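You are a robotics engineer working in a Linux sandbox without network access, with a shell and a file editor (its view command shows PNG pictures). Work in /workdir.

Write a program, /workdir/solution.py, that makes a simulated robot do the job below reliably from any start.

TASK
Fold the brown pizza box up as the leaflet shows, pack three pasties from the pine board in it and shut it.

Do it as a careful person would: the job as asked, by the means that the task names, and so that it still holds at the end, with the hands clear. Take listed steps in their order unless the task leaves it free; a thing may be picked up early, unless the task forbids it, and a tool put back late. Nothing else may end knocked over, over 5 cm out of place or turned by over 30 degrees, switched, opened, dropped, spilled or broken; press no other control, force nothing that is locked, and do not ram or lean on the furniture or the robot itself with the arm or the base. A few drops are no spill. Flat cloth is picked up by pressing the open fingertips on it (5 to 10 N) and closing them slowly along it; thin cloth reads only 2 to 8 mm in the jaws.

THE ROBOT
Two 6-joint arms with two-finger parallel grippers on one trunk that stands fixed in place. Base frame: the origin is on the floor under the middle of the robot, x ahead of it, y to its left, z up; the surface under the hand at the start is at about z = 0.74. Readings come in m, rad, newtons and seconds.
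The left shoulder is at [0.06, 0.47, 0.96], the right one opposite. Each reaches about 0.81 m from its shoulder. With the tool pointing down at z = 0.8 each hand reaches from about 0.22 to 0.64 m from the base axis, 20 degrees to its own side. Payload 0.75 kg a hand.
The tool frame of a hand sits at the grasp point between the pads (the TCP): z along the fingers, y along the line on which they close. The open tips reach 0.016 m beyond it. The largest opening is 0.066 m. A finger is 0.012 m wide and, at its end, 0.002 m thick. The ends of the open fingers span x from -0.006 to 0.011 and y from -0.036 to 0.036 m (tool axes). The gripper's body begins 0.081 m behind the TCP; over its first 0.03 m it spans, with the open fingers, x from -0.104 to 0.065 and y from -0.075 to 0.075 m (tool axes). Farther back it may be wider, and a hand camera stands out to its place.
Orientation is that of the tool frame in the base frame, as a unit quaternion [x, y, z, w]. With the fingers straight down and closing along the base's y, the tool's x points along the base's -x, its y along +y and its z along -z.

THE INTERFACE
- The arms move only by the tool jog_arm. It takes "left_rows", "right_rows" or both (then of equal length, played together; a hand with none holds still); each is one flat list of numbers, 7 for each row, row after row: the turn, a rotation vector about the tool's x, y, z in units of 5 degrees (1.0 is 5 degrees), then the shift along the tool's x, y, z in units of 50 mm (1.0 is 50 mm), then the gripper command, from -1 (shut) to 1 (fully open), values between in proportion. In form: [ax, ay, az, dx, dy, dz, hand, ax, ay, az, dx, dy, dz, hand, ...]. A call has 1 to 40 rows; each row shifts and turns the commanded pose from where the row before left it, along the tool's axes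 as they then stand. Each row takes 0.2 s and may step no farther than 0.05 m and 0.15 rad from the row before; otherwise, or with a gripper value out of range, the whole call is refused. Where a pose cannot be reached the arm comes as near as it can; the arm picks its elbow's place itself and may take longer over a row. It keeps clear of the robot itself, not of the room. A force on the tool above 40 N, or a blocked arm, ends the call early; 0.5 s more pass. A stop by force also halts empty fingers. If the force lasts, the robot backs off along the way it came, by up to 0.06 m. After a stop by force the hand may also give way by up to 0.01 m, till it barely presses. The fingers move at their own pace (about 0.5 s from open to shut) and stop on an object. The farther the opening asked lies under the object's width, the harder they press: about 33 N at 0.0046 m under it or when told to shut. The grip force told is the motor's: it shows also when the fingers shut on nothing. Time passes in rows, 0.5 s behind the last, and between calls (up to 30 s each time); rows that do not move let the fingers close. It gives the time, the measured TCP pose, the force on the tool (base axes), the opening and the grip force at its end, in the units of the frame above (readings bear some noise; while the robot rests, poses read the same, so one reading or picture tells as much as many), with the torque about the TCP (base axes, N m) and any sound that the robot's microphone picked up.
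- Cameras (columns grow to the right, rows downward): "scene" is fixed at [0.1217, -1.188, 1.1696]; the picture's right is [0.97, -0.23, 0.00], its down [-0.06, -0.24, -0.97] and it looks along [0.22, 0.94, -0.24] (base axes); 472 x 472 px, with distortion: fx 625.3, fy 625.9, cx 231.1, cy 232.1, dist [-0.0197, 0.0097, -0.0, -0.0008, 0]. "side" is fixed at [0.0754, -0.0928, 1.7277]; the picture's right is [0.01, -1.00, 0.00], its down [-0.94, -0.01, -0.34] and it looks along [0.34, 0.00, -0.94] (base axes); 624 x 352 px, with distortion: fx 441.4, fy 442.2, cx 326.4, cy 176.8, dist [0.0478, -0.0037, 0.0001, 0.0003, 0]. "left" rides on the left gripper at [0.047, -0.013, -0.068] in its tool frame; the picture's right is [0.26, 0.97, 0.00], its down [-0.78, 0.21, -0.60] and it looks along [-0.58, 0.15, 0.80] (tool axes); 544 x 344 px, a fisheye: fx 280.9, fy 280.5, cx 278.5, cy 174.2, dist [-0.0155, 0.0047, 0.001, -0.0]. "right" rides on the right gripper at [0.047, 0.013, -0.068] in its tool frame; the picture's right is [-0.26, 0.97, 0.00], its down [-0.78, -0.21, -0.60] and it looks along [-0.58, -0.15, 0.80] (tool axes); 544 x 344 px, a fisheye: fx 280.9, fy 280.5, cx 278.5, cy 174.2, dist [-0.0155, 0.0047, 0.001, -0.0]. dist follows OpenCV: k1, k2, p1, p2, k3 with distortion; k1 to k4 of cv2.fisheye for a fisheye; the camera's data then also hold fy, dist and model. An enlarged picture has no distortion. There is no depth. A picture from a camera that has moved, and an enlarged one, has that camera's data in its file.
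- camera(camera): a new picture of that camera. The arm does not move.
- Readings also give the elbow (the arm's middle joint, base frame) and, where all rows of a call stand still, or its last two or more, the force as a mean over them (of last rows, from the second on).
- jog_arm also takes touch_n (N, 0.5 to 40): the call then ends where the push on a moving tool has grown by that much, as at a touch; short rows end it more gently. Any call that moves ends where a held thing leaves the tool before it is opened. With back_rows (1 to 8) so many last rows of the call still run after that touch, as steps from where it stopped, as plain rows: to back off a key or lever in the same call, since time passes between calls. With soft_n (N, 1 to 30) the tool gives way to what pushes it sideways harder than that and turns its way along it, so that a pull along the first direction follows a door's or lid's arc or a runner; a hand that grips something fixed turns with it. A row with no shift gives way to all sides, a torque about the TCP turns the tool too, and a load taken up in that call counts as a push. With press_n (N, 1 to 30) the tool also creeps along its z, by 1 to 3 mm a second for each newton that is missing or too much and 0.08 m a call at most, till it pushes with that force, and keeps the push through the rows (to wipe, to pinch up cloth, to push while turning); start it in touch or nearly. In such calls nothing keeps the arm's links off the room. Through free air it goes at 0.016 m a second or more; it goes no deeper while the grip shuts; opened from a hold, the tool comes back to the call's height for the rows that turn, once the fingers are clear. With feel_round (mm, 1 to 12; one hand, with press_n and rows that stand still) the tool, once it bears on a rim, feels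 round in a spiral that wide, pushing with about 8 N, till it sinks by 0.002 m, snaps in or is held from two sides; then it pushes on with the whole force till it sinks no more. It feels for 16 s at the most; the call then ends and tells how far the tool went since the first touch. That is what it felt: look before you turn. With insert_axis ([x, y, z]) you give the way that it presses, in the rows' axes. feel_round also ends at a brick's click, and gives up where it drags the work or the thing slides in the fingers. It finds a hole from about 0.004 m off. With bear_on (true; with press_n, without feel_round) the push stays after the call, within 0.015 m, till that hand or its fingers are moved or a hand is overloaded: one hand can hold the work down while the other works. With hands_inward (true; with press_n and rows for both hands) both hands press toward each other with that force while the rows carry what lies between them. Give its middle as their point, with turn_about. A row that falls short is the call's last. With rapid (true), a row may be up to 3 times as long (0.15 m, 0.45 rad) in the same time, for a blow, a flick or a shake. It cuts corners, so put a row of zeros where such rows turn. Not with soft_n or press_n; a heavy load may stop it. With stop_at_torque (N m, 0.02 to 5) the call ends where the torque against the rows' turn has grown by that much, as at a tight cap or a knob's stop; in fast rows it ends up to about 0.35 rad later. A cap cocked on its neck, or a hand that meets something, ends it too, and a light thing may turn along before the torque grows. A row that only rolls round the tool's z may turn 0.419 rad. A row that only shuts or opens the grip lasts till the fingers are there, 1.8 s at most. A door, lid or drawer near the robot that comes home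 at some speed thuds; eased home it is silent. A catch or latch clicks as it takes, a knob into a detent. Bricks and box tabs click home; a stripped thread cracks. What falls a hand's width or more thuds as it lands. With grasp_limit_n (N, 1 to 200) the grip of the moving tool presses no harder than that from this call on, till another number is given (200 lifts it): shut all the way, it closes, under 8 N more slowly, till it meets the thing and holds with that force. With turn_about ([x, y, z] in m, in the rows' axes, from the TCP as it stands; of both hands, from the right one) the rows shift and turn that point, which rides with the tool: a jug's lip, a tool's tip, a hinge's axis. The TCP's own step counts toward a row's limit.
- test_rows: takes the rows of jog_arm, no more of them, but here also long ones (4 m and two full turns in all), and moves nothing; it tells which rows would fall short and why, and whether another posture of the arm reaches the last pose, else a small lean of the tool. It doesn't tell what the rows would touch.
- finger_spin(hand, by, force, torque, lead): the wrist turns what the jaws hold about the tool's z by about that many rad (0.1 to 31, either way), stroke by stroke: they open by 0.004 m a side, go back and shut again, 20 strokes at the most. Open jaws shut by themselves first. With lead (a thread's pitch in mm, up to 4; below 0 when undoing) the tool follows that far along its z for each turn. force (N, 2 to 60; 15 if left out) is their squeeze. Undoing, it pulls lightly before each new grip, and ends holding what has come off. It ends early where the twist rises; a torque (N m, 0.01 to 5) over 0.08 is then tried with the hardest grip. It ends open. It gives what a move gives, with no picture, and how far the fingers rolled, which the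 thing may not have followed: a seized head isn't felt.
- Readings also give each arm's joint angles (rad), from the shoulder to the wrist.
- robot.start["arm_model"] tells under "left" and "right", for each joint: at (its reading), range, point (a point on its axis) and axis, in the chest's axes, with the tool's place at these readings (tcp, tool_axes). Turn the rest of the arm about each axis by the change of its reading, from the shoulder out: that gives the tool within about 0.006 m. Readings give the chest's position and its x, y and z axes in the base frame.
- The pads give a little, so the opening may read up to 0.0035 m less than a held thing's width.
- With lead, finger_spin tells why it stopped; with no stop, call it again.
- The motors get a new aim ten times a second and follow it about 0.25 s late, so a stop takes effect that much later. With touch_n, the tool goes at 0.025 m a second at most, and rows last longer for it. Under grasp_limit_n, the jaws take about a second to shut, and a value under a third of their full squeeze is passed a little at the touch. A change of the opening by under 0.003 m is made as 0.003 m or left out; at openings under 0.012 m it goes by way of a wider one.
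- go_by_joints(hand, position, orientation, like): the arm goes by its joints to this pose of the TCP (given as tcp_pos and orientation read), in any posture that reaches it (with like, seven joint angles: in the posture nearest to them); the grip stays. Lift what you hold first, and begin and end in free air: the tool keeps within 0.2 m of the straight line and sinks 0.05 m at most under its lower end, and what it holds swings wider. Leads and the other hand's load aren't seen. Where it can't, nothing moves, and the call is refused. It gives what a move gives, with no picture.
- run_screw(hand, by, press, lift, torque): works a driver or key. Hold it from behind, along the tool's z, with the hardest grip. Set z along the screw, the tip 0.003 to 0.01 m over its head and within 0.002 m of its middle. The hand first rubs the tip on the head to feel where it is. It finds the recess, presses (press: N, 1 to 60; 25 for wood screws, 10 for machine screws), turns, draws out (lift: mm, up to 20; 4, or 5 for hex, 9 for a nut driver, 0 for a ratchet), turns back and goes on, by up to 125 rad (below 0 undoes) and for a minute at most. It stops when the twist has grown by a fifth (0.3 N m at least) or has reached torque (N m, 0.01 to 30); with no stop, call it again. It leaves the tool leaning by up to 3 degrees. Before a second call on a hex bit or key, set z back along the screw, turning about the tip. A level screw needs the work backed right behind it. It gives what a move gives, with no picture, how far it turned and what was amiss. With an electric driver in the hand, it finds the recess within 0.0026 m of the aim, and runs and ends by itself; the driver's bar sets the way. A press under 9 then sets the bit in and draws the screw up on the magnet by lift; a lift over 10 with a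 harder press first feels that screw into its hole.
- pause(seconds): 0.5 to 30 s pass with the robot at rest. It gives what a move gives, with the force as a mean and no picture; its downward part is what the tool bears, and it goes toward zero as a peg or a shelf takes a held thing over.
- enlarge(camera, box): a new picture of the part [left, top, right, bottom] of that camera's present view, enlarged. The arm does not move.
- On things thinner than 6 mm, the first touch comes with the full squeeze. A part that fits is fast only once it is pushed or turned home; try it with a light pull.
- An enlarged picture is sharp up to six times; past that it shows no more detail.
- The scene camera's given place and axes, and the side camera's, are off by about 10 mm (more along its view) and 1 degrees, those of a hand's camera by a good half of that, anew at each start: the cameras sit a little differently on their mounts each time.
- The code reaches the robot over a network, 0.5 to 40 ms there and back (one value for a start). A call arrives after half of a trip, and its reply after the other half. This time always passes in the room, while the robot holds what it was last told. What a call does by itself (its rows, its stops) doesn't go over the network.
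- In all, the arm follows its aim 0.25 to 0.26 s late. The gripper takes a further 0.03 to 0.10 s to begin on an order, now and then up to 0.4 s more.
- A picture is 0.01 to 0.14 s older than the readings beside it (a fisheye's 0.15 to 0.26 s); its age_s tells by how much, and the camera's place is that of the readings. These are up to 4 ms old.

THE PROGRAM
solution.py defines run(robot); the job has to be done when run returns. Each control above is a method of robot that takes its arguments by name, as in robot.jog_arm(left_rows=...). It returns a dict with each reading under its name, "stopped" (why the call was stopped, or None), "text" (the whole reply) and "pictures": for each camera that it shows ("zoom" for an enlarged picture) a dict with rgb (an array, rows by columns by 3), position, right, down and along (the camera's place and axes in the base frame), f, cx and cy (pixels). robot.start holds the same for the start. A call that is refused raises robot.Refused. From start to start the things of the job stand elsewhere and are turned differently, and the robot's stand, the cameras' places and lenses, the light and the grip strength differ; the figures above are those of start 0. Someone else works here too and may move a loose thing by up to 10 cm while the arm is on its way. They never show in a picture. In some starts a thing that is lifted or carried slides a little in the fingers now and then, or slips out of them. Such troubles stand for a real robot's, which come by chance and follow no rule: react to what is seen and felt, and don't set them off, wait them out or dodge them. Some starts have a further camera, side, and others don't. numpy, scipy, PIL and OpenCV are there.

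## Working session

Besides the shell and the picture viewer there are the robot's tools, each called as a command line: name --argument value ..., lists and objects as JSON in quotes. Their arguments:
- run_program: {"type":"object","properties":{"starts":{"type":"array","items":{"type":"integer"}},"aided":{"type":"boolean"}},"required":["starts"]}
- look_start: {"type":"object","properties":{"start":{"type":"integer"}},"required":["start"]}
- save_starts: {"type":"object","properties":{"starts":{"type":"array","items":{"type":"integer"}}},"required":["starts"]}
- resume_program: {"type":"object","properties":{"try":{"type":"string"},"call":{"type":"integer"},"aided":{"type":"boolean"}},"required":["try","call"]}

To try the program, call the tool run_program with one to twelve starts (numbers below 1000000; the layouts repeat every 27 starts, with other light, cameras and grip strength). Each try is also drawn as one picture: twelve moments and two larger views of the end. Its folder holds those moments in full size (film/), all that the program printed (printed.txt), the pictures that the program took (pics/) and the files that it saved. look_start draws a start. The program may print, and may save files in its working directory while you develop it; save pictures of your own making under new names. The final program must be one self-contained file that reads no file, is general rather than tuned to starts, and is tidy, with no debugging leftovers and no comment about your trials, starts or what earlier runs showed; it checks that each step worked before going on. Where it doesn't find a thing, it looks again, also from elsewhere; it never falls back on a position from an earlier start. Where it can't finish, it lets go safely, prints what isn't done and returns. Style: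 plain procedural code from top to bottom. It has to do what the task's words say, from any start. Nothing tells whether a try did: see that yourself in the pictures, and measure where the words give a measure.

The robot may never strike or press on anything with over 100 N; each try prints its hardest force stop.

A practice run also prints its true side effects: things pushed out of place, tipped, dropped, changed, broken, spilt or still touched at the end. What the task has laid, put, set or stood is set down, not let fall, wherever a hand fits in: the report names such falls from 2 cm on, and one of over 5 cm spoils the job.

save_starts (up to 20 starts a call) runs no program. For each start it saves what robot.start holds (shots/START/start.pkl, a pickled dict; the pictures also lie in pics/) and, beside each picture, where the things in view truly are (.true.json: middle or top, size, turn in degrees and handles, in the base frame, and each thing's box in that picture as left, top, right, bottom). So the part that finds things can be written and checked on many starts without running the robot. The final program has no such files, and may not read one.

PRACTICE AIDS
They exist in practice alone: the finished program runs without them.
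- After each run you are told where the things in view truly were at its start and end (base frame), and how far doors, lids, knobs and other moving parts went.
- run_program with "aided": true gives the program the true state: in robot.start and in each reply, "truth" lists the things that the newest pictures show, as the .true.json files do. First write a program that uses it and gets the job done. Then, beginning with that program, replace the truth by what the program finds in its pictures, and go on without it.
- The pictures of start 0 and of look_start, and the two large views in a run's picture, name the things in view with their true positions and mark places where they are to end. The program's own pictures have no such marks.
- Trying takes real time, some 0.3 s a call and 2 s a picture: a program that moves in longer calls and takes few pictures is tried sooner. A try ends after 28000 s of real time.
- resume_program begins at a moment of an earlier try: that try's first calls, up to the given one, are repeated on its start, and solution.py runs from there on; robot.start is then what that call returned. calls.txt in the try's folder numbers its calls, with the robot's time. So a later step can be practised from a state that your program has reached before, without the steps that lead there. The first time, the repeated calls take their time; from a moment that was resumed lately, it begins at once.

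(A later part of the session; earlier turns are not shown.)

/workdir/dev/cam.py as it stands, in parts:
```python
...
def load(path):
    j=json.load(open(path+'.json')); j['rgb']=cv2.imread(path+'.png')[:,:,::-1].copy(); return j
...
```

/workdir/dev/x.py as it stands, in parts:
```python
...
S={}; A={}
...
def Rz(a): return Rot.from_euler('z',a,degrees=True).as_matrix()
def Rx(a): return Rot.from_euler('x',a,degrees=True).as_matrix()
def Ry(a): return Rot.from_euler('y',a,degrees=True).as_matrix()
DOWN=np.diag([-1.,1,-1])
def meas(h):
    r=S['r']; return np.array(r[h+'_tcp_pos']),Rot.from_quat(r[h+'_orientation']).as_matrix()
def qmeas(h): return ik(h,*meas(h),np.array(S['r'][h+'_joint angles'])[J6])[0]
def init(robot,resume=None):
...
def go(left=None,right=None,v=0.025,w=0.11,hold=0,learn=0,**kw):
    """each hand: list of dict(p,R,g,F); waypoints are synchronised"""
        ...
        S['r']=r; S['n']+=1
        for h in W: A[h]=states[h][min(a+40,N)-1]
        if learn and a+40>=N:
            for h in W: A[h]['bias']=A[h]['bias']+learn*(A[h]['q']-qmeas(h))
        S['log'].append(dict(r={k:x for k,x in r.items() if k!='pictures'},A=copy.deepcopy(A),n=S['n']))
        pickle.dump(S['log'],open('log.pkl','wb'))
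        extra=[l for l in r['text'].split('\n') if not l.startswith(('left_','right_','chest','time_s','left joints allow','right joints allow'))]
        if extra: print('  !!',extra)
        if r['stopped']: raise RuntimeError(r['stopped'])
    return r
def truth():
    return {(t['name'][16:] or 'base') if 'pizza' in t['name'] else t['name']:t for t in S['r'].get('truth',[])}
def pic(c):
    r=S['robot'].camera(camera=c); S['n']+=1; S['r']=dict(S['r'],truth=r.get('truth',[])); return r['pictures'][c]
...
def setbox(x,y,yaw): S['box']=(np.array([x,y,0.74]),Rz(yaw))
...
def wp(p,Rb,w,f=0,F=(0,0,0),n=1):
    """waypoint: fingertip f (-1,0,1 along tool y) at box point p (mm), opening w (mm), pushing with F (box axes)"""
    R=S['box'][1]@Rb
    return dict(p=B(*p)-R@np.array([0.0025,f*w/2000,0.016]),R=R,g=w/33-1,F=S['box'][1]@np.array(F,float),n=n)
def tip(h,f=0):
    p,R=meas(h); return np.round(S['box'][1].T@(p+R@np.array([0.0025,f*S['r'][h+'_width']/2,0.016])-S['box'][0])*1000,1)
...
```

View /workdir/t.png

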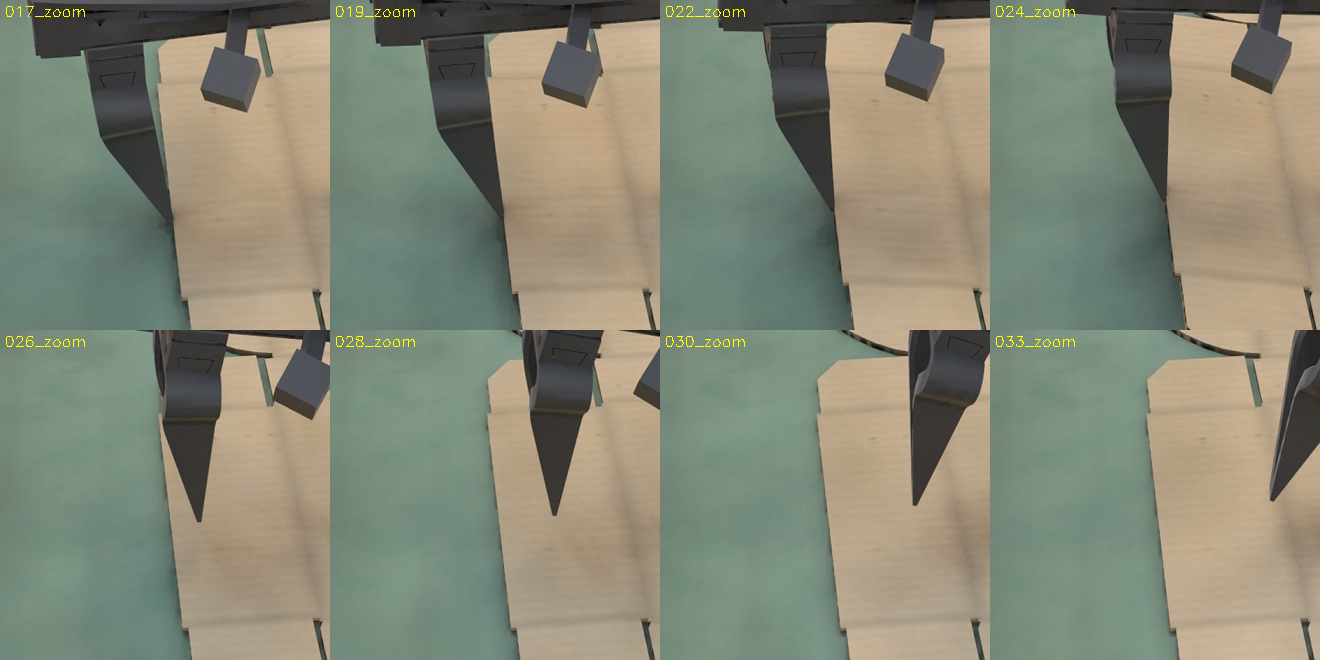

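```bash
cd /workdir; cat > solution.py <<'E'
exec(open('/workdir/dev/x.py').read())
def run(robot):
    init(robot,('015_start8',11)); setbox(0.404,0.031,1)
    def ang(): return truth()['left side']['now']
    def trial(N,lean,yaw,steps,P=20,v=-30):
        R0=Rz(yaw)@Rx(lean)@Rz(90)@DOWN
        def T(t): return Ry(-t)@R0
        F=(0,0,-P)
        go(right=[wp((-75,v,25),T(0),66,-1)],hold=2)
        go(right=[wp((-75,v,10),T(0),66,-1)],learn=1,v=0.01)
        go(right=[wp((-75,v,2.5),T(0.5),66,-1),wp((-75,v,2.5),T(0.5),66,-1,F=F,n=2)],v=0.005)
        m=S['r']['right_moment'][1]
        a=wp((-75,v,2.5),T(0.5),61,-1,F=F); a['g']=52/33-1
        go(right=[a],hold=4,grasp_limit_n=N)
        w0=S['r']['right_width']*1000
        o=f"N{N} l{lean} y{yaw} m{m} w{w0:.1f} f{S['r']['right_finger_force']} a{ang()}:"
        for t in steps:
            w=S['r']['right_width']*1000
            a=wp((-75,v,2.5),T(-t),w,-1,F=F); a['g']=(w-10)/33-1
            go(right=[a],w=0.1)
            o+=f" {t}:{ang()}/{S['r']['right_width']*1000:.1f}"
            if ang()<t*0.5: break
        go(right=[wp((-75,v,2.5),T(-t),66,-1,F=F)],hold=3)
        print(o,'rest',ang(),truth()['base']['centre'])
        go(right=[wp((-75,v,25),T(-t),66,-1)])
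        return ang()
    pic('side')
    for a in ((6,15,0,(4,8,11,14,17,20,25)),(12,15,0,(20,30)),(20,15,0,(4,8,11,14,17,20,25,30)),(12,0,0,(4,8,11,14,17,20,25,30)),(12,15,6,(4,8,11,14,17,20,25,30)),(12,15,-6,(4,8,11,14,17,20,25,30)),(30,15,0,(4,8,11,14,17,20,25,30))):
        try:
            if trial(*a)>3: break
        except ValueError as e: print(a[:3],e)
E
```

```text
(no output)
```

resume_program --try "015_start8" --call 11 --aided true

```text
start 8: the program crashed; ended at 21 s after 9 calls; force stops 1, the hardest at 40 N; side effects: none; picture: runs/017_start8/film.png
truly, at the start (base frame, m): brown pizza box middle [0.404, 0.031, 0.741], turned 1.0 degrees; pasty middle [0.43, -0.31, 0.764], turned -107.0 degrees; brown pizza box inside top [0.404, 0.033, 0.743], turned 1.0 degrees; pasty middle [0.508, -0.326, 0.764], turned -99.0 degrees; pasty middle [0.352, -0.294, 0.764], turned -96.0 degrees; brown pizza box left side middle [0.289, 0.029, 0.741], turned to 0.0 degrees (shut 90.0, open 0.0); brown pizza box left front ear middle [0.291, -0.093, 0.741], turned to -0.0 degrees (shut 90.0, open 0.0); brown pizza box left back ear middle [0.287, 0.149, 0.741], turned to 0.0 degrees (shut 90.0, open 0.0); pine board middle [0.43, -0.31, 0.746], turned -102.0 degrees; brown pizza box front wall middle [0.406, -0.09, 0.741], turned to -0.0 degrees (shut 90.0, open 0.0); brown pizza box back wall middle [0.402, 0.152, 0.741], turned to -0.0 degrees (shut 90.0, open 0.0); brown pizza box wall top middle [0.407, -0.117, 0.741], turned to -0.0 degrees (shut 90.0, open 0.0); brown pizza box inner wall middle [0.407, -0.144, 0.741], turned to 0.0 degrees (shut 90.0, open 0.0); brown pizza box right side middle [0.52, 0.033, 0.741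], turned to 0.0 degrees (shut 90.0, open 0.0); brown pizza box left lid wing middle [0.294, 0.269, 0.741], turned to 0.0 degrees (shut 90.0, open 0.0); brown pizza box right front ear middle [0.522, -0.089, 0.741], turned to -0.0 degrees (shut 90.0, open 0.0)
truly, at the end (base frame, m): brown pizza box middle [0.406, 0.033, 0.741], turned 1.0 degrees; pasty middle [0.43, -0.31, 0.764], turned -107.0 degrees; brown pizza box inside top [0.406, 0.034, 0.743], turned 1.0 degrees; pasty middle [0.508, -0.326, 0.764], turned -99.0 degrees; pasty middle [0.352, -0.294, 0.764], turned -96.0 degrees; brown pizza box left side middle [0.29, 0.031, 0.742], turned to 0.5 degrees (shut 90.0, open 0.0); brown pizza box left front ear middle [0.292, -0.091, 0.742], turned to 0.0 degrees (shut 90.0, open 0.0); brown pizza box front wall middle [0.408, -0.088, 0.742], turned to 0.1 degrees (shut 90.0, open 0.0); brown pizza box left back ear middle [0.289, 0.151, 0.742], turned to 0.3 degrees (shut 90.0, open 0.0); brown pizza box wall top middle [0.408, -0.115, 0.742], turned to -0.0 degrees (shut 90.0, open 0.0); brown pizza box inner wall middle [0.409, -0.142, 0.742], turned to -0.0 degrees (shut 90.0, open 0.0); brown pizza box back wall middle [0.404, 0.154, 0.742], turned to 0.2 degrees (shut 90.0, open 0.0); brown pizza box right side middle [0.522, 0.035, 0.742], turned to 0.1 degrees (shut 90.0, open 0.0); brown pizza box right front ear middle [0.523, -0.088, 0.742], turned to -0.0 degrees (shut 90.0, open 0.0); brown pizza box left lid wing middle [0.296, 0.271, 0.742], turned to 0.2 degrees (shut 90.0, open 0.0); brown pizza box right back ear middle [0.52, 0.155, 0.742], turned to 0.4 degrees (shut 90.0, open 0.0)
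truly, parts that move: brown pizza box left side turns from 90 (shut) to 0 (open) degrees: 0 at the start, 0 to 5.9 on the way, 0.5 at the end; brown pizza box left front ear turns from 90 (shut) to 0 (open) degrees: -0 at the start, -0 to -0 on the way, 0 at the end; brown pizza box left back ear turns from 90 (shut) to 0 (open) degrees: 0 at the start, 0 to 0.3 on the way, 0.3 at the end; brown pizza box front wall turns from 90 (shut) to 0 (open) degrees: -0 at the start, -0 to 0.1 on the way, 0.1 at the end; brown pizza box back wall turns from 90 (shut) to 0 (open) degrees: -0 at the start, -0 to 0.2 on the way, 0.2 at the end; brown pizza box wall top turns from 90 (shut) to 0 (open) degrees: -0 at the start, -0 to -0 on the way, -0 at the end; brown pizza box inner wall turns from 90 (shut) to 0 (open) degrees: 0 at the start, 0 to 0 on the way, -0 at the end; brown pizza box right side turns from 90 (shut) to 0 (open) degrees: 0 at the start, 0 to 0.1 on the way, 0.1 at the end
  !! ['stops so far: 1, the hardest at 40 N', 'stopped in row 2 (right hand): the force on the tool passed its limit at 40 N (the readings are from after the stop); the commanded pose is now the measured one']
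Traceback (most recent call last):
  File "solution.py", line 30, in run
    if trial(*a)>3: break
       ~~~~~^^^^
  File "solution.py", line 23, in trial
    go(right=[wp((-75,v,2.5),T(-t),66,-1,F=F)],hold=3)
    ~~^^^^^^^^^^^^^^^^^^^^^^^^^^^^^^^^^^^^^^^^^^^^^^^^
  File "<string>", line 74, in go
RuntimeError: stopped in row 2 (right hand): the force on the tool passed its limit at 40 N (the readings are from after the stop); the commanded pose is now the measured one
```

```bash
cd /workdir; python3 - <<'E'
s=open('dev/x.py').read()
s=s.replace("""        if r['stopped']: raise RuntimeError(r['stopped'])""","""        if r['stopped']:
            for h in W:
                p,R=meas(h); A[h]=dict(A[h],p=p,R=R,q=qmeas(h),F=np.zeros(3),cmd=(p,R))
            S['log'][-1]['A']=copy.deepcopy(A); pickle.dump(S['log'],open('log.pkl','wb'))
            raise RuntimeError(r['stopped'])""")
open('dev/x.py','w').write(s)
E
cat > solution.py <<'E'
exec(open('/workdir/dev/x.py').read())
def run(robot):
    init(robot,('015_start8',11)); setbox(0.404,0.031,1)
    def ang(): return truth()['left side']['now']
    def trial(N,lean,yaw,steps,P=16,v=-30):
        R0=Rz(yaw)@Rx(lean)@Rz(90)@DOWN
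        def T(t): return Ry(-t)@R0
        F=(0,0,-P)
        c=truth()['base']['centre']; setbox(c[0],c[1],1)
        go(right=[wp((-75,v,25),T(0),66,-1)],hold=2)
        go(right=[wp((-75,v,10),T(0),66,-1)],learn=1,v=0.01)
        go(right=[wp((-75,v,2.5),T(0.5),66,-1),wp((-75,v,2.5),T(0.5),66,-1,F=F,n=2)],v=0.005)
        m=S['r']['right_moment'][1]
        a=wp((-75,v,2.5),T(0.5),61,-1,F=F); a['g']=50/33-1
        go(right=[a],hold=4,grasp_limit_n=N)
        w0=S['r']['right_width']*1000
        o=f"N{N} l{lean} y{yaw} m{m} w{w0:.1f} f{S['r']['right_finger_force']} a{ang()}:"
        try:
          for t in steps:
            w=S['r']['right_width']*1000
            a=wp((-75,v,2.5+t/10),T(-t),w,-1,F=F); a['g']=(w-10)/33-1
            go(right=[a],w=0.1)
            o+=f" {t}:{ang()}/{S['r']['right_width']*1000:.1f}"
            if ang()<t*0.5: break
        except RuntimeError: pass
        w=S['r']['right_width']*1000
        go(right=[dict(F=np.zeros(3),g=w/33-1)])
        go(right=[dict(g=1)],hold=3)
        print(o,'rest',ang(),truth()['base']['centre'])
        go(right=[wp((-75,v,25),T(-t),66,-1)])
        return ang()
    pic('side')
    for a in ((12,15,0,(20,30)),(12,0,0,(4,8,11,14,17,20,25,30)),(12,15,6,(4,8,11,14,17,20,25,30)),(12,15,-6,(4,8,11,14,17,20,25,30)),(20,15,0,(4,8,11,14,17,20,25,30)),(30,15,0,(4,8,11,14,17,20,25,30))):
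        try:
            if trial(*a)>3: break
        except ValueError as e: print(a[:3],e)
E
```

```text
(no output)
```

resume_program --try "015_start8" --call 11 --aided true

```text
start 8: the program ran to its end; ended at 74 s after 55 calls; force stops 1, the hardest at 40 N; side effects: none; picture: runs/018_start8/film.png
truly, at the start (base frame, m): brown pizza box middle [0.404, 0.031, 0.741], turned 1.0 degrees; pasty middle [0.43, -0.31, 0.764], turned -107.0 degrees; brown pizza box inside top [0.404, 0.033, 0.743], turned 1.0 degrees; pasty middle [0.508, -0.326, 0.764], turned -99.0 degrees; pasty middle [0.352, -0.294, 0.764], turned -96.0 degrees; brown pizza box left side middle [0.289, 0.029, 0.741], turned to 0.0 degrees (shut 90.0, open 0.0); brown pizza box left front ear middle [0.291, -0.093, 0.741], turned to -0.0 degrees (shut 90.0, open 0.0); brown pizza box left back ear middle [0.287, 0.149, 0.741], turned to 0.0 degrees (shut 90.0, open 0.0); pine board middle [0.43, -0.31, 0.746], turned -102.0 degrees; brown pizza box front wall middle [0.406, -0.09, 0.741], turned to -0.0 degrees (shut 90.0, open 0.0); brown pizza box back wall middle [0.402, 0.152, 0.741], turned to -0.0 degrees (shut 90.0, open 0.0); brown pizza box wall top middle [0.407, -0.117, 0.741], turned to -0.0 degrees (shut 90.0, open 0.0); brown pizza box inner wall middle [0.407, -0.144, 0.741], turned to 0.0 degrees (shut 90.0, open 0.0); brown pizza box right side middle [0.52, 0.033, 0.741], turned to 0.0 degrees (shut 90.0, open 0.0); brown pizza box left lid wing middle [0.294, 0.269, 0.741], turned to 0.0 degrees (shut 90.0, open 0.0); brown pizza box right front ear middle [0.522, -0.089, 0.741], turned to -0.0 degrees (shut 90.0, open 0.0)
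truly, at the end (base frame, m): brown pizza box middle [0.428, 0.05, 0.741], turned 3.0 degrees; pasty middle [0.43, -0.31, 0.764], turned -107.0 degrees; brown pizza box inside top [0.428, 0.051, 0.743], turned 3.0 degrees; pasty middle [0.508, -0.326, 0.764], turned -99.0 degrees; pasty middle [0.352, -0.294, 0.764], turned -96.0 degrees; brown pizza box left side middle [0.312, 0.044, 0.744], turned to 4.8 degrees (shut 90.0, open 0.0); brown pizza box left front ear middle [0.319, -0.079, 0.744], turned to 0.0 degrees (shut 90.0, open 0.0); brown pizza box front wall middle [0.434, -0.071, 0.742], turned to 0.4 degrees (shut 90.0, open 0.0); brown pizza box left back ear middle [0.307, 0.164, 0.744], turned to 0.1 degrees (shut 90.0, open 0.0); brown pizza box wall top middle [0.436, -0.098, 0.742], turned to -0.0 degrees (shut 90.0, open 0.0); brown pizza box inner wall middle [0.437, -0.125, 0.742], turned to -0.0 degrees (shut 90.0, open 0.0); brown pizza box back wall middle [0.422, 0.17, 0.742], turned to 0.0 degrees (shut 90.0, open 0.0); brown pizza box right side middle [0.543, 0.056, 0.742], turned to 0.1 degrees (shut 90.0, open 0.0); brown pizza box right front ear middle [0.55, -0.067, 0.742], turned to 0.3 degrees (shut 90.0, open 0.0); brown pizza box left lid wing middle [0.31, 0.283, 0.742], turned to 0.1 degrees (shut 90.0, open 0.0); brown pizza box right back ear middle [0.537, 0.176, 0.742], turned to 0.2 degrees (shut 90.0, open 0.0)
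truly, parts that move: brown pizza box left side turns from 90 (shut) to 0 (open) degrees: 0 at the start, 0 to 23.7 on the way, 4.8 at the end; brown pizza box left front ear turns from 90 (shut) to 0 (open) degrees: -0 at the start, -0 to -0 on the way, 0 at the end; brown pizza box left back ear turns from 90 (shut) to 0 (open) degrees: 0 at the start, 0 to 0.1 on the way, 0.1 at the end; brown pizza box front wall turns from 90 (shut) to 0 (open) degrees: -0 at the start, -0 to 0.4 on the way, 0.4 at the end; brown pizza box back wall turns from 90 (shut) to 0 (open) degrees: -0 at the start, -0 to 0.1 on the way, 0 at the end; brown pizza box wall top turns from 90 (shut) to 0 (open) degrees: -0 at the start, -0 to -0 on the way, -0 at the end; brown pizza box inner wall turns from 90 (shut) to 0 (open) degrees: 0 at the start, 0 to 0 on the way, -0 at the end; brown pizza box right side turns from 90 (shut) to 0 (open) degrees: 0 at the start, 0 to 0.1 on the way, 0.1 at the end
N12 l15 y0 m0.7 w58.9 f9.4 a0.1: 20:0.0/50.2 rest 0.1 [0.406, 0.033, 0.741]
N12 l0 y0 m-0.72 w60.8 f9.8 a0.5: 4:6.3/60.5 8:10.4/60.5 11:0.1/53.2 rest 0.2 [0.408, 0.035, 0.741]
N12 l15 y6 m0.68 w60.8 f9.8 a0.2: 4:5.0/60.5 8:9.7/60.2 11:13.0/59.9 14:0.1/52.1 rest 0.1 [0.411, 0.037, 0.741]
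N12 l15 y-6 m0.32 w60.2 f9.5 a0.2: 4:4.3/59.7 8:8.4/59.4 11:0.0/52.4 rest 0.1 [0.413, 0.039, 0.741]
  !! ['stops so far: 1, the hardest at 40 N', 'stopped in row 1 (right hand): the force on the tool passed its limit at 40 N (the readings are from after the stop); the commanded pose is now the measured one']
  !! ['stops so far: 1, the hardest at 40 N']
  !! ['stops so far: 1, the hardest at 40 N']
N20 l15 y0 m0.63 w54.5 f15.8 a0.1: 4:5.3/54.3 8:9.3/54.0 11:12.7/52.1 14:15.4/51.6 17:17.4/47.5 20:19.3/45.6 25:23.7/44.0 rest 4.6 [0.428, 0.05, 0.741]
  !! ['stops so far: 1, the hardest at 40 N']
```

```bash
cd /workdir; cat > dev/lg.py <<'E'
import pickle,sys,glob,numpy as np
run=sorted(glob.glob('runs/%s*'%sys.argv[1]))[-1]
L=pickle.load(open(run+'/log.pkl','rb')); h=sys.argv[2]; part=sys.argv[3]
for e in L[int(sys.argv[4]):int(sys.argv[5]) if len(sys.argv)>5 else None]:
    r=e['r']; T={t['name'][16:]:t for t in r.get('truth',[])}
    print(e['n'],r['time_s'],T.get(part,{}).get('now'),r[h+'_force'],r[h+'_moment'],round(r[h+'_width']*1e3,1),r[h+'_finger_force'])
E
python3 dev/lg.py 016 right "left side" 7; python3 dev/lg.py 018 right "left side" 16 27; python3 dev/lg.py 018 right "left side" -14; tail -3 runs/018_start8/calls.txt
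```

```text
11 11.8 0.0 [-4.9, -8.3, 22.7] [0.04, -0.68, -0.3] 65.6 0.0
12 12.5 0.0 [2.5, 5.5, 11.2] [-0.01, -0.42, -0.04] 65.9 0.0
13 14.1 0.5 [-8.1, -11.1, 24.2] [0.03, -0.83, -0.27] 61.3 9.5
15 15.4 3.7 [-6.1, -9.2, 24.6] [-0.18, -0.66, -0.13] 61.0 9.8
17 16.9 7.5 [-8.3, -10.3, 23.6] [-0.05, -0.9, -0.23] 61.0 9.5
19 18.4 12.0 [-6.1, -6.8, 23.9] [-0.23, -0.82, -0.2] 60.8 9.7
21 19.4 0.2 [-4.7, -4.3, 20.4] [-0.09, -0.46, -0.01] 52.4 0.1
23 20.4 0.2 [-6.8, -6.7, 23.8] [-0.02, -0.51, -0.09] 42.9 0.1
25 21.8 0.2 [-7.5, -5.9, 25.3] [-0.11, -0.37, -0.03] 33.2 0.1
27 23.2 0.2 [-9.7, -7.2, 28.8] [-0.16, -0.18, -0.06] 24.6 0.0
21 23.2 0.1 [-4.0, -7.9, 1.9] [0.19, -0.01, 0.0] 65.9 0.1
22 24.2 0.1 [0.7, 1.6, 2.7] [-0.08, 0.07, -0.03] 65.9 0.0
23 25.5 0.1 [0.7, 3.6, 23.7] [-0.23, -0.72, -0.12] 65.9 0.1
24 27.1 0.5 [-2.9, -5.0, 21.8] [-0.06, -0.75, -0.05] 60.8 9.8
25 28.5 6.3 [-3.0, -3.5, 21.1] [-0.08, -0.87, -0.06] 60.5 9.9
26 29.2 10.4 [-6.9, -8.5, 21.5] [-0.07, -0.91, -0.21] 60.5 9.6
27 30.0 0.1 [-3.0, -4.2, 19.1] [0.04, -0.59, -0.01] 53.2 0.0
28 31.2 0.1 [-2.0, -4.6, 1.5] [-0.09, -0.01, 0.02] 52.9 0.0
29 32.8 0.2 [-3.7, -4.6, 4.9] [-0.04, -0.03, -0.04] 65.6 0.1
30 33.5 0.2 [6.8, 8.9, -2.5] [0.12, -0.02, -0.05] 65.9 0.0
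31 35.3 0.2 [4.3, 8.7, -3.7] [-0.14, 0.06, 0.03] 65.9 0.1
53 59.7 0.1 [0.7, 0.3, 2.5] [-0.11, 0.0, 0.05] 65.6 0.2
54 61.0 0.1 [2.9, 2.3, 22.6] [-0.07, 0.63, 0.09] 65.3 0.0
55 63.1 0.1 [-4.1, -5.3, 23.8] [-0.07, -0.2, -0.03] 54.5 15.8
56 64.3 5.3 [-9.4, -9.8, 24.3] [-0.05, -0.79, -0.22] 54.3 17.9
57 65.2 9.3 [-10.2, -11.2, 24.8] [-0.08, -0.8, -0.26] 54.0 16.9
58 66.5 12.7 [-8.8, -8.3, 24.4] [-0.1, -0.55, -0.22] 52.1 18.3
59 67.3 15.4 [-11.2, -10.5, 24.2] [-0.09, -0.79, -0.17] 51.6 16.3
60 68.0 17.4 [-11.3, -11.3, 25.9] [-0.07, -0.65, -0.02] 47.5 13.1
61 68.8 19.3 [-11.7, -10.2, 25.6] [-0.1, -0.7, -0.01] 45.6 18.0
62 69.7 23.7 [-13.6, -11.9, 27.9] [-0.1, -0.69, -0.06] 44.0 19.5
63 70.6 3.8 [5.7, 7.1, 2.9] [-0.07, 0.03, -0.01] 43.5 0.1
64 71.4 4.5 [2.7, 2.0, 0.5] [-0.17, 0.03, 0.07] 43.5 0.1
65 72.9 4.6 [-1.9, -1.2, 4.1] [-0.03, -0.1, -0.02] 65.1 0.1
66 73.9 4.8 [4.6, 5.5, -3.6] [0.02, -0.17, -0.07] 65.6 0.1
64 71.4 s jog_arm
65 72.9 s jog_arm
66 73.9 s jog_arm
```

```bash
cd /workdir; cat > solution.py <<'E'
exec(open('/workdir/dev/x.py').read())
def run(robot):
    init(robot,('015_start8',11)); setbox(0.404,0.031,1)
    def ang(): return truth()['left side']['now']
    def W(): return S['r']['right_width']*1000
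    def st(tag):
        c=truth()['base']['centre']
        print(S['n'],tag,ang(),f"w{W():.1f} f{S['r']['right_finger_force']}",np.round(S['r']['right_force']).astype(int),S['r']['right_moment'][1],tip('right',-1),round(c[0]*1e3-404),round(c[1]*1e3-31))
    R0=Rz(4)@Rx(15)@Rz(90)@DOWN
    def T(t): return Ry(-t)@R0
    v=-30
    def mv(t,w,g,F,u=-75,**kw):
        a=wp((u,v,3+t/10),T(-t),w,-1,F=F); a['g']=g/33-1
        go(right=[a],**kw)
    pic('side')
    F=(4,0,-18)
    mv(0.5,66,66,(0,0,-18)); st('pre')
    mv(0.5,61,48,F,hold=4,grasp_limit_n=22); st('sq')
    for t in (10,20,30,40):
        mv(t,W(),W()-12,F); st(t)
    mv(40,W(),W(),(0,0,-8)); 
    mv(40,66,66,(0,0,-8),hold=2); st('open'); pic('right')
    c=truth()['base']['centre']; setbox(c[0],c[1],1)
    F=(0,0,-12); u=-84
    mv(2,66,66,(0,0,-6),u=u); st('back')
    mv(2,45,30,F,u=u,hold=4,grasp_limit_n=12); st('sq')
    for t in (15,30,40):
        mv(t,W(),W()-12,F,u=u); st(t)
    mv(40,66,66,(0,0,-8),u=u,hold=2); st('open')
    mv(2,66,66,(0,0,-6),u=u); st('back'); pic('right')
E
```

```text
(no output)
```

resume_program --try "015_start8" --call 11 --aided true

```text
start 8: the program crashed; ended at 15 s after 4 calls; force stops 1, the hardest at 40 N; side effects: oven box is still touched; picture: runs/019_start8/film.png
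truly, at the start (base frame, m): brown pizza box middle [0.404, 0.031, 0.741], turned 1.0 degrees; pasty middle [0.43, -0.31, 0.764], turned -107.0 degrees; brown pizza box inside top [0.404, 0.033, 0.743], turned 1.0 degrees; pasty middle [0.508, -0.326, 0.764], turned -99.0 degrees; pasty middle [0.352, -0.294, 0.764], turned -96.0 degrees; brown pizza box left side middle [0.289, 0.029, 0.741], turned to 0.0 degrees (shut 90.0, open 0.0); brown pizza box left front ear middle [0.291, -0.093, 0.741], turned to -0.0 degrees (shut 90.0, open 0.0); brown pizza box left back ear middle [0.287, 0.149, 0.741], turned to 0.0 degrees (shut 90.0, open 0.0); pine board middle [0.43, -0.31, 0.746], turned -102.0 degrees; brown pizza box front wall middle [0.406, -0.09, 0.741], turned to -0.0 degrees (shut 90.0, open 0.0); brown pizza box back wall middle [0.402, 0.152, 0.741], turned to -0.0 degrees (shut 90.0, open 0.0); brown pizza box wall top middle [0.407, -0.117, 0.741], turned to -0.0 degrees (shut 90.0, open 0.0); brown pizza box inner wall middle [0.407, -0.144, 0.741], turned to 0.0 degrees (shut 90.0, open 0.0); brown pizza box right side middle [0.52, 0.033, 0.741], turned to 0.0 degrees (shut 90.0, open 0.0); brown pizza box left lid wing middle [0.294, 0.269, 0.741], turned to 0.0 degrees (shut 90.0, open 0.0); brown pizza box right front ear middle [0.522, -0.089, 0.741], turned to -0.0 degrees (shut 90.0, open 0.0)
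truly, at the end (base frame, m): brown pizza box middle [0.415, 0.035, 0.741], turned 2.0 degrees; pasty middle [0.43, -0.31, 0.764], turned -107.0 degrees; brown pizza box inside top [0.415, 0.037, 0.743], turned 2.0 degrees; pasty middle [0.508, -0.326, 0.764], turned -99.0 degrees; pasty middle [0.352, -0.294, 0.764], turned -96.0 degrees; brown pizza box left side middle [0.299, 0.031, 0.742], turned to 0.5 degrees (shut 90.0, open 0.0); brown pizza box left front ear middle [0.304, -0.091, 0.742], turned to 0.4 degrees (shut 90.0, open 0.0); brown pizza box front wall middle [0.419, -0.085, 0.742], turned to 0.2 degrees (shut 90.0, open 0.0); brown pizza box left back ear middle [0.295, 0.151, 0.742], turned to 0.4 degrees (shut 90.0, open 0.0); brown pizza box wall top middle [0.42, -0.113, 0.742], turned to -0.0 degrees (shut 90.0, open 0.0); brown pizza box inner wall middle [0.421, -0.14, 0.742], turned to -0.0 degrees (shut 90.0, open 0.0); brown pizza box back wall middle [0.411, 0.156, 0.741], turned to -0.0 degrees (shut 90.0, open 0.0); brown pizza box right side middle [0.531, 0.039, 0.742], turned to 0.1 degrees (shut 90.0, open 0.0); brown pizza box right front ear middle [0.535, -0.083, 0.742], turned to 0.2 degrees (shut 90.0, open 0.0); brown pizza box left lid wing middle [0.301, 0.271, 0.742], turned to 0.2 degrees (shut 90.0, open 0.0); brown pizza box right back ear middle [0.526, 0.16, 0.742], turned to 0.1 degrees (shut 90.0, open 0.0)
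truly, parts that move: brown pizza box left side turns from 90 (shut) to 0 (open) degrees: 0 at the start, 0 to 0.7 on the way, 0.5 at the end; brown pizza box left front ear turns from 90 (shut) to 0 (open) degrees: -0 at the start, -0 to 0.4 on the way, 0.4 at the end; brown pizza box left back ear turns from 90 (shut) to 0 (open) degrees: 0 at the start, 0 to 0.4 on the way, 0.4 at the end; brown pizza box front wall turns from 90 (shut) to 0 (open) degrees: -0 at the start, -0 to 0.6 on the way, 0.2 at the end; brown pizza box back wall turns from 90 (shut) to 0 (open) degrees: -0 at the start, -0 to 0.1 on the way, -0 at the end; brown pizza box wall top turns from 90 (shut) to 0 (open) degrees: -0 at the start, -0 to -0 on the way, -0 at the end; brown pizza box inner wall turns from 90 (shut) to 0 (open) degrees: 0 at the start, 0 to 0 on the way, -0 at the end; brown pizza box right side turns from 90 (shut) to 0 (open) degrees: 0 at the start, 0 to 0.1 on the way, 0.1 at the end
13 pre 0.0 w65.9 f0.0 [-2 -2 10] -0.46 [-75.4 -30.3   3.3] 0 0
14 sq 0.7 w53.5 f15.9 [-8 -4 20] -0.4 [-77.2 -29.4   3.3] 7 2
  !! ['stops so far: 1, the hardest at 40 N', 'stopped in row 1 (right hand): the force on the tool passed its limit at 40 N (the readings are from after the stop); the commanded pose is now the measured one']
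Traceback (most recent call last):
  File "solution.py", line 20, in run
    mv(t,W(),W()-12,F); st(t)
    ~~^^^^^^^^^^^^^^^^
  File "solution.py", line 14, in mv
    go(right=[a],**kw)
    ~~^^^^^^^^^^^^^^^^
  File "<string>", line 78, in go
RuntimeError: stopped in row 1 (right hand): the force on the tool passed its limit at 40 N (the readings are from after the stop); the commanded pose is now the measured one
```

```bash
cd /workdir; cat > solution.py <<'E'
exec(open('/workdir/dev/x.py').read())
def run(robot):
    init(robot,('015_start8',11)); setbox(0.404,0.031,1)
    def ang(): return truth()['left side']['now']
    def W(): return S['r']['right_width']*1000
    def st(tag):
        c=truth()['base']['centre']
        print(S['n'],tag,ang(),f"w{W():.1f} f{S['r']['right_finger_force']}",np.round(S['r']['right_force']).astype(int),S['r']['right_moment'][1],tip('right',-1),round(c[0]*1e3-404),round(c[1]*1e3-31))
    R0=Rz(4)@Rx(15)@Rz(90)@DOWN
    def T(t): return Ry(-t)@R0
    v=-30
    def mv(t,w,g,F,u=-75,**kw):
        a=wp((u,v,3+t/10),T(-t),w,-1,F=F); a['g']=g/33-1
        kw.setdefault('w',0.04) if False else None
        go(right=[a],w=kw.pop('rot',0.04),**kw)
    pic('side')
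    F=(3,0,-18)
    mv(0.5,66,66,(0,0,-18))
    mv(0.5,61,44,F,hold=4,grasp_limit_n=12); st('sq')
    for t,N in ((7,12),(12,17),(17,22),(24,22),(32,22),(40,22)):
        mv(t,W(),43,F,grasp_limit_n=N); st(t)
    mv(40,W(),W(),(0,0,-8)); 
    mv(40,66,66,(0,0,-8),hold=2); st('open'); pic('right')
    c=truth()['base']['centre']; setbox(c[0],c[1],1)
    F=(0,0,-12); u=-84
    mv(2,66,66,(0,0,-6),u=u,rot=0.1); st('back')
    mv(2,45,30,F,u=u,hold=4,grasp_limit_n=12); st('sq')
    for t in (15,30,40):
        mv(t,W(),W()-12,F,u=u,rot=0.06); st(t)
    mv(40,66,66,(0,0,-8),u=u,hold=2); st('open')
    mv(2,66,66,(0,0,-6),u=u,rot=0.1); st('back'); pic('right')
E
```

```text
(no output)
```

resume_program --try "015_start8" --call 11 --aided true

```text
start 8: the program ran to its end; ended at 35 s after 20 calls; force stops 0; side effects: oven box is still touched; picture: runs/020_start8/film.png
truly, at the start (base frame, m): brown pizza box middle [0.404, 0.031, 0.741], turned 1.0 degrees; pasty middle [0.43, -0.31, 0.764], turned -107.0 degrees; brown pizza box inside top [0.404, 0.033, 0.743], turned 1.0 degrees; pasty middle [0.508, -0.326, 0.764], turned -99.0 degrees; pasty middle [0.352, -0.294, 0.764], turned -96.0 degrees; brown pizza box left side middle [0.289, 0.029, 0.741], turned to 0.0 degrees (shut 90.0, open 0.0); brown pizza box left front ear middle [0.291, -0.093, 0.741], turned to -0.0 degrees (shut 90.0, open 0.0); brown pizza box left back ear middle [0.287, 0.149, 0.741], turned to 0.0 degrees (shut 90.0, open 0.0); pine board middle [0.43, -0.31, 0.746], turned -102.0 degrees; brown pizza box front wall middle [0.406, -0.09, 0.741], turned to -0.0 degrees (shut 90.0, open 0.0); brown pizza box back wall middle [0.402, 0.152, 0.741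], turned to -0.0 degrees (shut 90.0, open 0.0); brown pizza box wall top middle [0.407, -0.117, 0.741], turned to -0.0 degrees (shut 90.0, open 0.0); brown pizza box inner wall middle [0.407, -0.144, 0.741], turned to 0.0 degrees (shut 90.0, open 0.0); brown pizza box right side middle [0.52, 0.033, 0.741], turned to 0.0 degrees (shut 90.0, open 0.0); brown pizza box left lid wing middle [0.294, 0.269, 0.741], turned to 0.0 degrees (shut 90.0, open 0.0); brown pizza box right front ear middle [0.522, -0.089, 0.741], turned to -0.0 degrees (shut 90.0, open 0.0)
truly, at the end (base frame, m): brown pizza box middle [0.418, 0.038, 0.741], turned 2.0 degrees; pasty middle [0.43, -0.31, 0.764], turned -107.0 degrees; brown pizza box inside top [0.418, 0.039, 0.743], turned 2.0 degrees; pasty middle [0.508, -0.326, 0.764], turned -99.0 degrees; pasty middle [0.352, -0.294, 0.764], turned -96.0 degrees; brown pizza box left side middle [0.302, 0.033, 0.742], turned to 0.6 degrees (shut 90.0, open 0.0); brown pizza box left front ear middle [0.307, -0.089, 0.742], turned to 0.4 degrees (shut 90.0, open 0.0); brown pizza box front wall middle [0.423, -0.083, 0.742], turned to 0.3 degrees (shut 90.0, open 0.0); brown pizza box left back ear middle [0.298, 0.153, 0.742], turned to 0.6 degrees (shut 90.0, open 0.0); brown pizza box wall top middle [0.424, -0.11, 0.742], turned to -0.0 degrees (shut 90.0, open 0.0); brown pizza box inner wall middle [0.425, -0.137, 0.742], turned to 0.0 degrees (shut 90.0, open 0.0); brown pizza box back wall middle [0.413, 0.158, 0.741], turned to 0.0 degrees (shut 90.0, open 0.0); brown pizza box right side middle [0.534, 0.042, 0.742], turned to 0.1 degrees (shut 90.0, open 0.0); brown pizza box right front ear middle [0.538, -0.08, 0.742], turned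 to 0.2 degrees (shut 90.0, open 0.0); brown pizza box left lid wing middle [0.303, 0.273, 0.742], turned to 0.2 degrees (shut 90.0, open 0.0); brown pizza box right back ear middle [0.529, 0.162, 0.742], turned to 0.5 degrees (shut 90.0, open 0.0)
truly, parts that move: brown pizza box left side turns from 90 (shut) to 0 (open) degrees: 0 at the start, 0 to 12.8 on the way, 0.6 at the end; brown pizza box left front ear turns from 90 (shut) to 0 (open) degrees: -0 at the start, -0 to 0.4 on the way, 0.4 at the end; brown pizza box left back ear turns from 90 (shut) to 0 (open) degrees: 0 at the start, 0 to 0.6 on the way, 0.6 at the end; brown pizza box front wall turns from 90 (shut) to 0 (open) degrees: -0 at the start, -0 to 0.3 on the way, 0.3 at the end; brown pizza box back wall turns from 90 (shut) to 0 (open) degrees: -0 at the start, -0 to 0.1 on the way, 0 at the end; brown pizza box wall top turns from 90 (shut) to 0 (open) degrees: -0 at the start, -0 to -0 on the way, -0 at the end; brown pizza box inner wall turns from 90 (shut) to 0 (open) degrees: 0 at the start, 0 to 0 on the way, 0 at the end; brown pizza box right side turns from 90 (shut) to 0 (open) degrees: 0 at the start, 0 to 0.1 on the way, 0.1 at the end
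14 sq 0.0 w61.8 f9.5 [-10  -8  23] -0.36 [-76.  -30.2   3.2] 0 0
15 7 7.1 w61.3 f9.8 [-10  -6  22] -0.73 [-74.3 -29.1   3.6] 2 1
16 12 12.8 w60.8 f14.5 [-12  -7  22] -0.82 [-74.  -28.4   4.4] 2 1
17 17 0.1 w42.4 f0.0 [-6  1 17] -0.46 [-76.5 -28.5   5.4] 5 2
18 24 0.1 w40.5 f0.1 [-14  -9  25] -0.37 [-75.7 -28.    6.1] 5 2
19 32 0.1 w39.7 f0.1 [-15  -9  29] -0.3 [-75.3 -27.4   7. ] 5 2
20 40 0.1 w39.4 f0.1 [-15  -9  29] -0.23 [-74.5 -27.2   7.7] 5 2
22 open 0.5 w65.6 f0.0 [ 8 11  2] 0.03 [-67.5 -27.4   8. ] 11 4
24 back 0.5 w65.9 f0.0 [4 5 0] -0.04 [-78.3 -31.4   3.5] 12 5
25 sq 0.5 w57.8 f9.6 [-7 -9 18] -0.57 [-78.1 -29.8   3.6] 12 6
26 15 0.1 w45.9 f0.5 [ 0  0 10] -0.16 [-80.3 -30.1   5.2] 11 5
27 30 0.2 w35.1 f0.1 [-4 -3 14] -0.31 [-81.2 -30.3   7.2] 10 4
28 40 0.2 w21.9 f0.0 [-4 -2 16] -0.19 [-81.3 -30.6   8.3] 9 4
29 open 0.6 w65.6 f0.0 [ 9 10  3] -0.05 [-74.9 -29.2   7.9] 14 7
30 back 0.6 w65.9 f0.2 [5 7 0] -0.01 [-76.2 -31.1   3.6] 14 7
```

```bash
cd /workdir; cat > solution.py <<'E'
exec(open('/workdir/dev/x.py').read())
def run(robot):
    init(robot,('015_start8',11)); setbox(0.404,0.031,1)
    def ang(): return truth()['left side']['now']
    def W(): return S['r']['right_width']*1000
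    def st(tag):
        c=truth()['base']['centre']
        print(S['n'],tag,ang(),f"w{W():.1f} f{S['r']['right_finger_force']}",np.round(S['r']['right_force']).astype(int),S['r']['right_moment'][1],tip('right',-1),round(c[0]*1e3-404),round(c[1]*1e3-31))
    R0=Rz(3)@Rx(15)@Rz(90)@DOWN
    def T(t): return Ry(-t)@R0
    v=-30
    def mv(t,w,g,F,u=-75,**kw):
        a=wp((u,v,3+t/10),T(-t),w,-1,F=F); a['g']=g/33-1
        go(right=[a],w=kw.pop('rot',0.04),**kw)
    pic('side')
    F=(0,0,-18)
    for k in range(3):
        mv(-1,66,66,(0,0,-18))
        mv(-1,58,44,F,hold=4,grasp_limit_n=21); st('sq')
        for t in (12,24,38):
            mv(t,W(),42,F); st(t)
            if ang()<3: break
        mv(t,W(),W(),(0,0,-8)); 
        mv(t,66,66,(0,0,-8),hold=2); st('open')
        c=truth()['base']['centre']; setbox(c[0],c[1],truth()['base']['yaw'])
        if ang()>5: break
        go(right=[wp((-75,v,15),T(0),66,-1)],learn=1)
    F=(0,0,-12); u=-84
    for k in range(3):
        mv(2,66,66,(0,0,-6),u=u,rot=0.1); st('back'); pic('right')
        w=min(50,48*np.cos(np.radians(ang())))
        mv(2,w,max(0,w-15),F,u=u,hold=4,grasp_limit_n=12); st('sq')
        for t in (20,38):
            mv(t,W(),max(0,W()-12),F,u=u,rot=0.06); st(t)
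        mv(38,66,66,(0,0,-8),u=u,hold=2); st('open')
        c=truth()['base']['centre']; setbox(c[0],c[1],truth()['base']['yaw'])
E
```

```text
(no output)
```

resume_program --try "015_start8" --call 11 --aided true

```text
start 8: the program crashed; ended at 31 s after 13 calls; force stops 0; side effects: oven box is still touched; oven box left side is still touched; picture: runs/021_start8/film.png
truly, at the start (base frame, m): brown pizza box middle [0.404, 0.031, 0.741], turned 1.0 degrees; pasty middle [0.43, -0.31, 0.764], turned -107.0 degrees; brown pizza box inside top [0.404, 0.033, 0.743], turned 1.0 degrees; pasty middle [0.508, -0.326, 0.764], turned -99.0 degrees; pasty middle [0.352, -0.294, 0.764], turned -96.0 degrees; brown pizza box left side middle [0.289, 0.029, 0.741], turned to 0.0 degrees (shut 90.0, open 0.0); brown pizza box left front ear middle [0.291, -0.093, 0.741], turned to -0.0 degrees (shut 90.0, open 0.0); brown pizza box left back ear middle [0.287, 0.149, 0.741], turned to 0.0 degrees (shut 90.0, open 0.0); pine board middle [0.43, -0.31, 0.746], turned -102.0 degrees; brown pizza box front wall middle [0.406, -0.09, 0.741], turned to -0.0 degrees (shut 90.0, open 0.0); brown pizza box back wall middle [0.402, 0.152, 0.741], turned to -0.0 degrees (shut 90.0, open 0.0); brown pizza box wall top middle [0.407, -0.117, 0.741], turned to -0.0 degrees (shut 90.0, open 0.0); brown pizza box inner wall middle [0.407, -0.144, 0.741], turned to 0.0 degrees (shut 90.0, open 0.0); brown pizza box right side middle [0.52, 0.033, 0.741], turned to 0.0 degrees (shut 90.0, open 0.0); brown pizza box left lid wing middle [0.294, 0.269, 0.741], turned to 0.0 degrees (shut 90.0, open 0.0); brown pizza box right front ear middle [0.522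, -0.089, 0.741], turned to -0.0 degrees (shut 90.0, open 0.0)
truly, at the end (base frame, m): brown pizza box middle [0.437, 0.038, 0.741], turned 1.0 degrees; pasty middle [0.43, -0.31, 0.764], turned -107.0 degrees; brown pizza box inside top [0.437, 0.039, 0.743], turned 1.0 degrees; pasty middle [0.508, -0.326, 0.764], turned -99.0 degrees; pasty middle [0.352, -0.294, 0.764], turned -96.0 degrees; brown pizza box left side middle [0.321, 0.035, 0.744], turned to 5.7 degrees (shut 90.0, open 0.0); brown pizza box left front ear middle [0.324, -0.088, 0.744], turned to 0.1 degrees (shut 90.0, open 0.0); brown pizza box front wall middle [0.44, -0.083, 0.742], turned to 0.5 degrees (shut 90.0, open 0.0); brown pizza box left back ear middle [0.319, 0.155, 0.744], turned to 0.3 degrees (shut 90.0, open 0.0); brown pizza box wall top middle [0.44, -0.111, 0.742], turned to -0.0 degrees (shut 90.0, open 0.0); brown pizza box inner wall middle [0.441, -0.137, 0.742], turned to -0.0 degrees (shut 90.0, open 0.0); brown pizza box back wall middle [0.434, 0.158, 0.742], turned to 0.0 degrees (shut 90.0, open 0.0); brown pizza box right side middle [0.552, 0.04, 0.742], turned to 0.0 degrees (shut 90.0, open 0.0); brown pizza box right front ear middle [0.555, -0.082, 0.742], turned to 0.2 degrees (shut 90.0, open 0.0); brown pizza box right back ear middle [0.549, 0.161, 0.742], turned to 0.4 degrees (shut 90.0, open 0.0); brown pizza box left lid wing middle [0.325, 0.274, 0.742], turned to 0.2 degrees (shut 90.0, open 0.0)
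truly, parts that move: brown pizza box left side turns from 90 (shut) to 0 (open) degrees: 0 at the start, 0 to 24.1 on the way, 5.7 at the end; brown pizza box left front ear turns from 90 (shut) to 0 (open) degrees: -0 at the start, -0 to 0.2 on the way, 0.1 at the end; brown pizza box left back ear turns from 90 (shut) to 0 (open) degrees: 0 at the start, 0 to 0.3 on the way, 0.3 at the end; brown pizza box front wall turns from 90 (shut) to 0 (open) degrees: -0 at the start, -0 to 0.7 on the way, 0.5 at the end; brown pizza box back wall turns from 90 (shut) to 0 (open) degrees: -0 at the start, -0 to 0.1 on the way, 0 at the end; brown pizza box wall top turns from 90 (shut) to 0 (open) degrees: -0 at the start, -0 to -0 on the way, -0 at the end; brown pizza box inner wall turns from 90 (shut) to 0 (open) degrees: 0 at the start, 0 to 0 on the way, -0 at the end; brown pizza box right side turns from 90 (shut) to 0 (open) degrees: 0 at the start, 0 to 0 on the way, 0 at the end
14 sq 0.1 w52.1 f17.2 [-8 -9 24] -0.46 [-87.7 -26.8   3.4] -2 1
15 12 13.0 w51.3 f18.1 [-11 -10  24] -0.79 [-87.  -24.9   4.6] -1 2
16 24 0.4 w39.7 f0.1 [-11  -6  23] -0.39 [-90.8 -23.4   6.2] 4 4
18 open 2.2 w65.9 f0.2 [6 9 1] -0.08 [-69.2 -27.9   6.2] 25 1
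21 sq 2.6 w54.3 f17.2 [-11 -14  30] -0.23 [-83.1 -34.9   3.4] 25 2
22 12 16.0 w53.5 f17.8 [-12 -12  28] -0.82 [-82.1 -32.    4.6] 26 3
23 24 24.1 w45.6 f10.1 [-14 -12  28] -0.58 [-87.  -29.4   6.3] 29 5
  !! ['stopped in row 6 (right hand): the held thing left the tool; the commanded pose is now the measured one']
Traceback (most recent call last):
  File "solution.py", line 21, in run
    mv(t,W(),42,F); st(t)
    ~~^^^^^^^^^^^^
  File "solution.py", line 14, in mv
    go(right=[a],w=kw.pop('rot',0.04),**kw)
    ~~^^^^^^^^^^^^^^^^^^^^^^^^^^^^^^^^^^^^^
  File "<string>", line 78, in go
RuntimeError: stopped in row 6 (right hand): the held thing left the tool; the commanded pose is now the measured one
```

```bash
cd /workdir; tail -1 runs/021_start8/calls.txt; cat > solution.py <<'E'
exec(open('/workdir/dev/x.py').read())
def run(robot):
    init(robot,('021_start8',24)); setbox(0.437,0.038,1)
    def ang(): return truth()['left side']['now']
    def W(): return S['r']['right_width']*1000
    def st(tag):
        c=truth()['base']['centre']
        print(S['n'],tag,ang(),f"w{W():.1f} f{S['r']['right_finger_force']}",np.round(S['r']['right_force']).astype(int),S['r']['right_moment'][1],tip('right',-1),round(c[0]*1e3-437),round(c[1]*1e3-38))
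    R0=Rx(22)@Rz(90)@DOWN
    def T(t): return Ry(-t)@R0
    v=-45
    def mv(t,w,g,F,u=-75,**kw):
        a=wp((u,v,3+t/10),T(-t),w,-1,F=F); a['g']=g/33-1
        go(right=[a],w=kw.pop('rot',0.04),**kw)
    pic('side')
    go(right=[dict(p=A['right']['p']+[0,0,0.02],g=1)])
    go(right=[wp((-78,v,30),T(0),66,-1)],learn=1)
    F=(0,0,-14); u=-78
    for k in range(4):
      try:
        go(right=[wp((u,v,12),T(0),66,-1)],learn=1)
        mv(0,66,66,F,u=u,rot=0.1); st('down')
        w=48*np.cos(np.radians(ang()))+7
        mv(0,w,max(0,w-15),F,u=u,hold=4,grasp_limit_n=14); st('sq')
        for t in (12,24,36):
            mv(t,W(),max(0,W()-10),F,u=u,rot=0.06); st(t)
      except RuntimeError: st('stop')
      go(right=[dict(F=np.zeros(3),g=min(66,W()+30)/33-1)],hold=2); st('open')
      go(right=[dict(p=A['right']['p']+[0,0,0.012],g=1)]); pic('right')
      c=truth()['base']['centre']; setbox(c[0],c[1],truth()['base']['yaw'])
E
```

```text
24 30.6 s jog_arm
```

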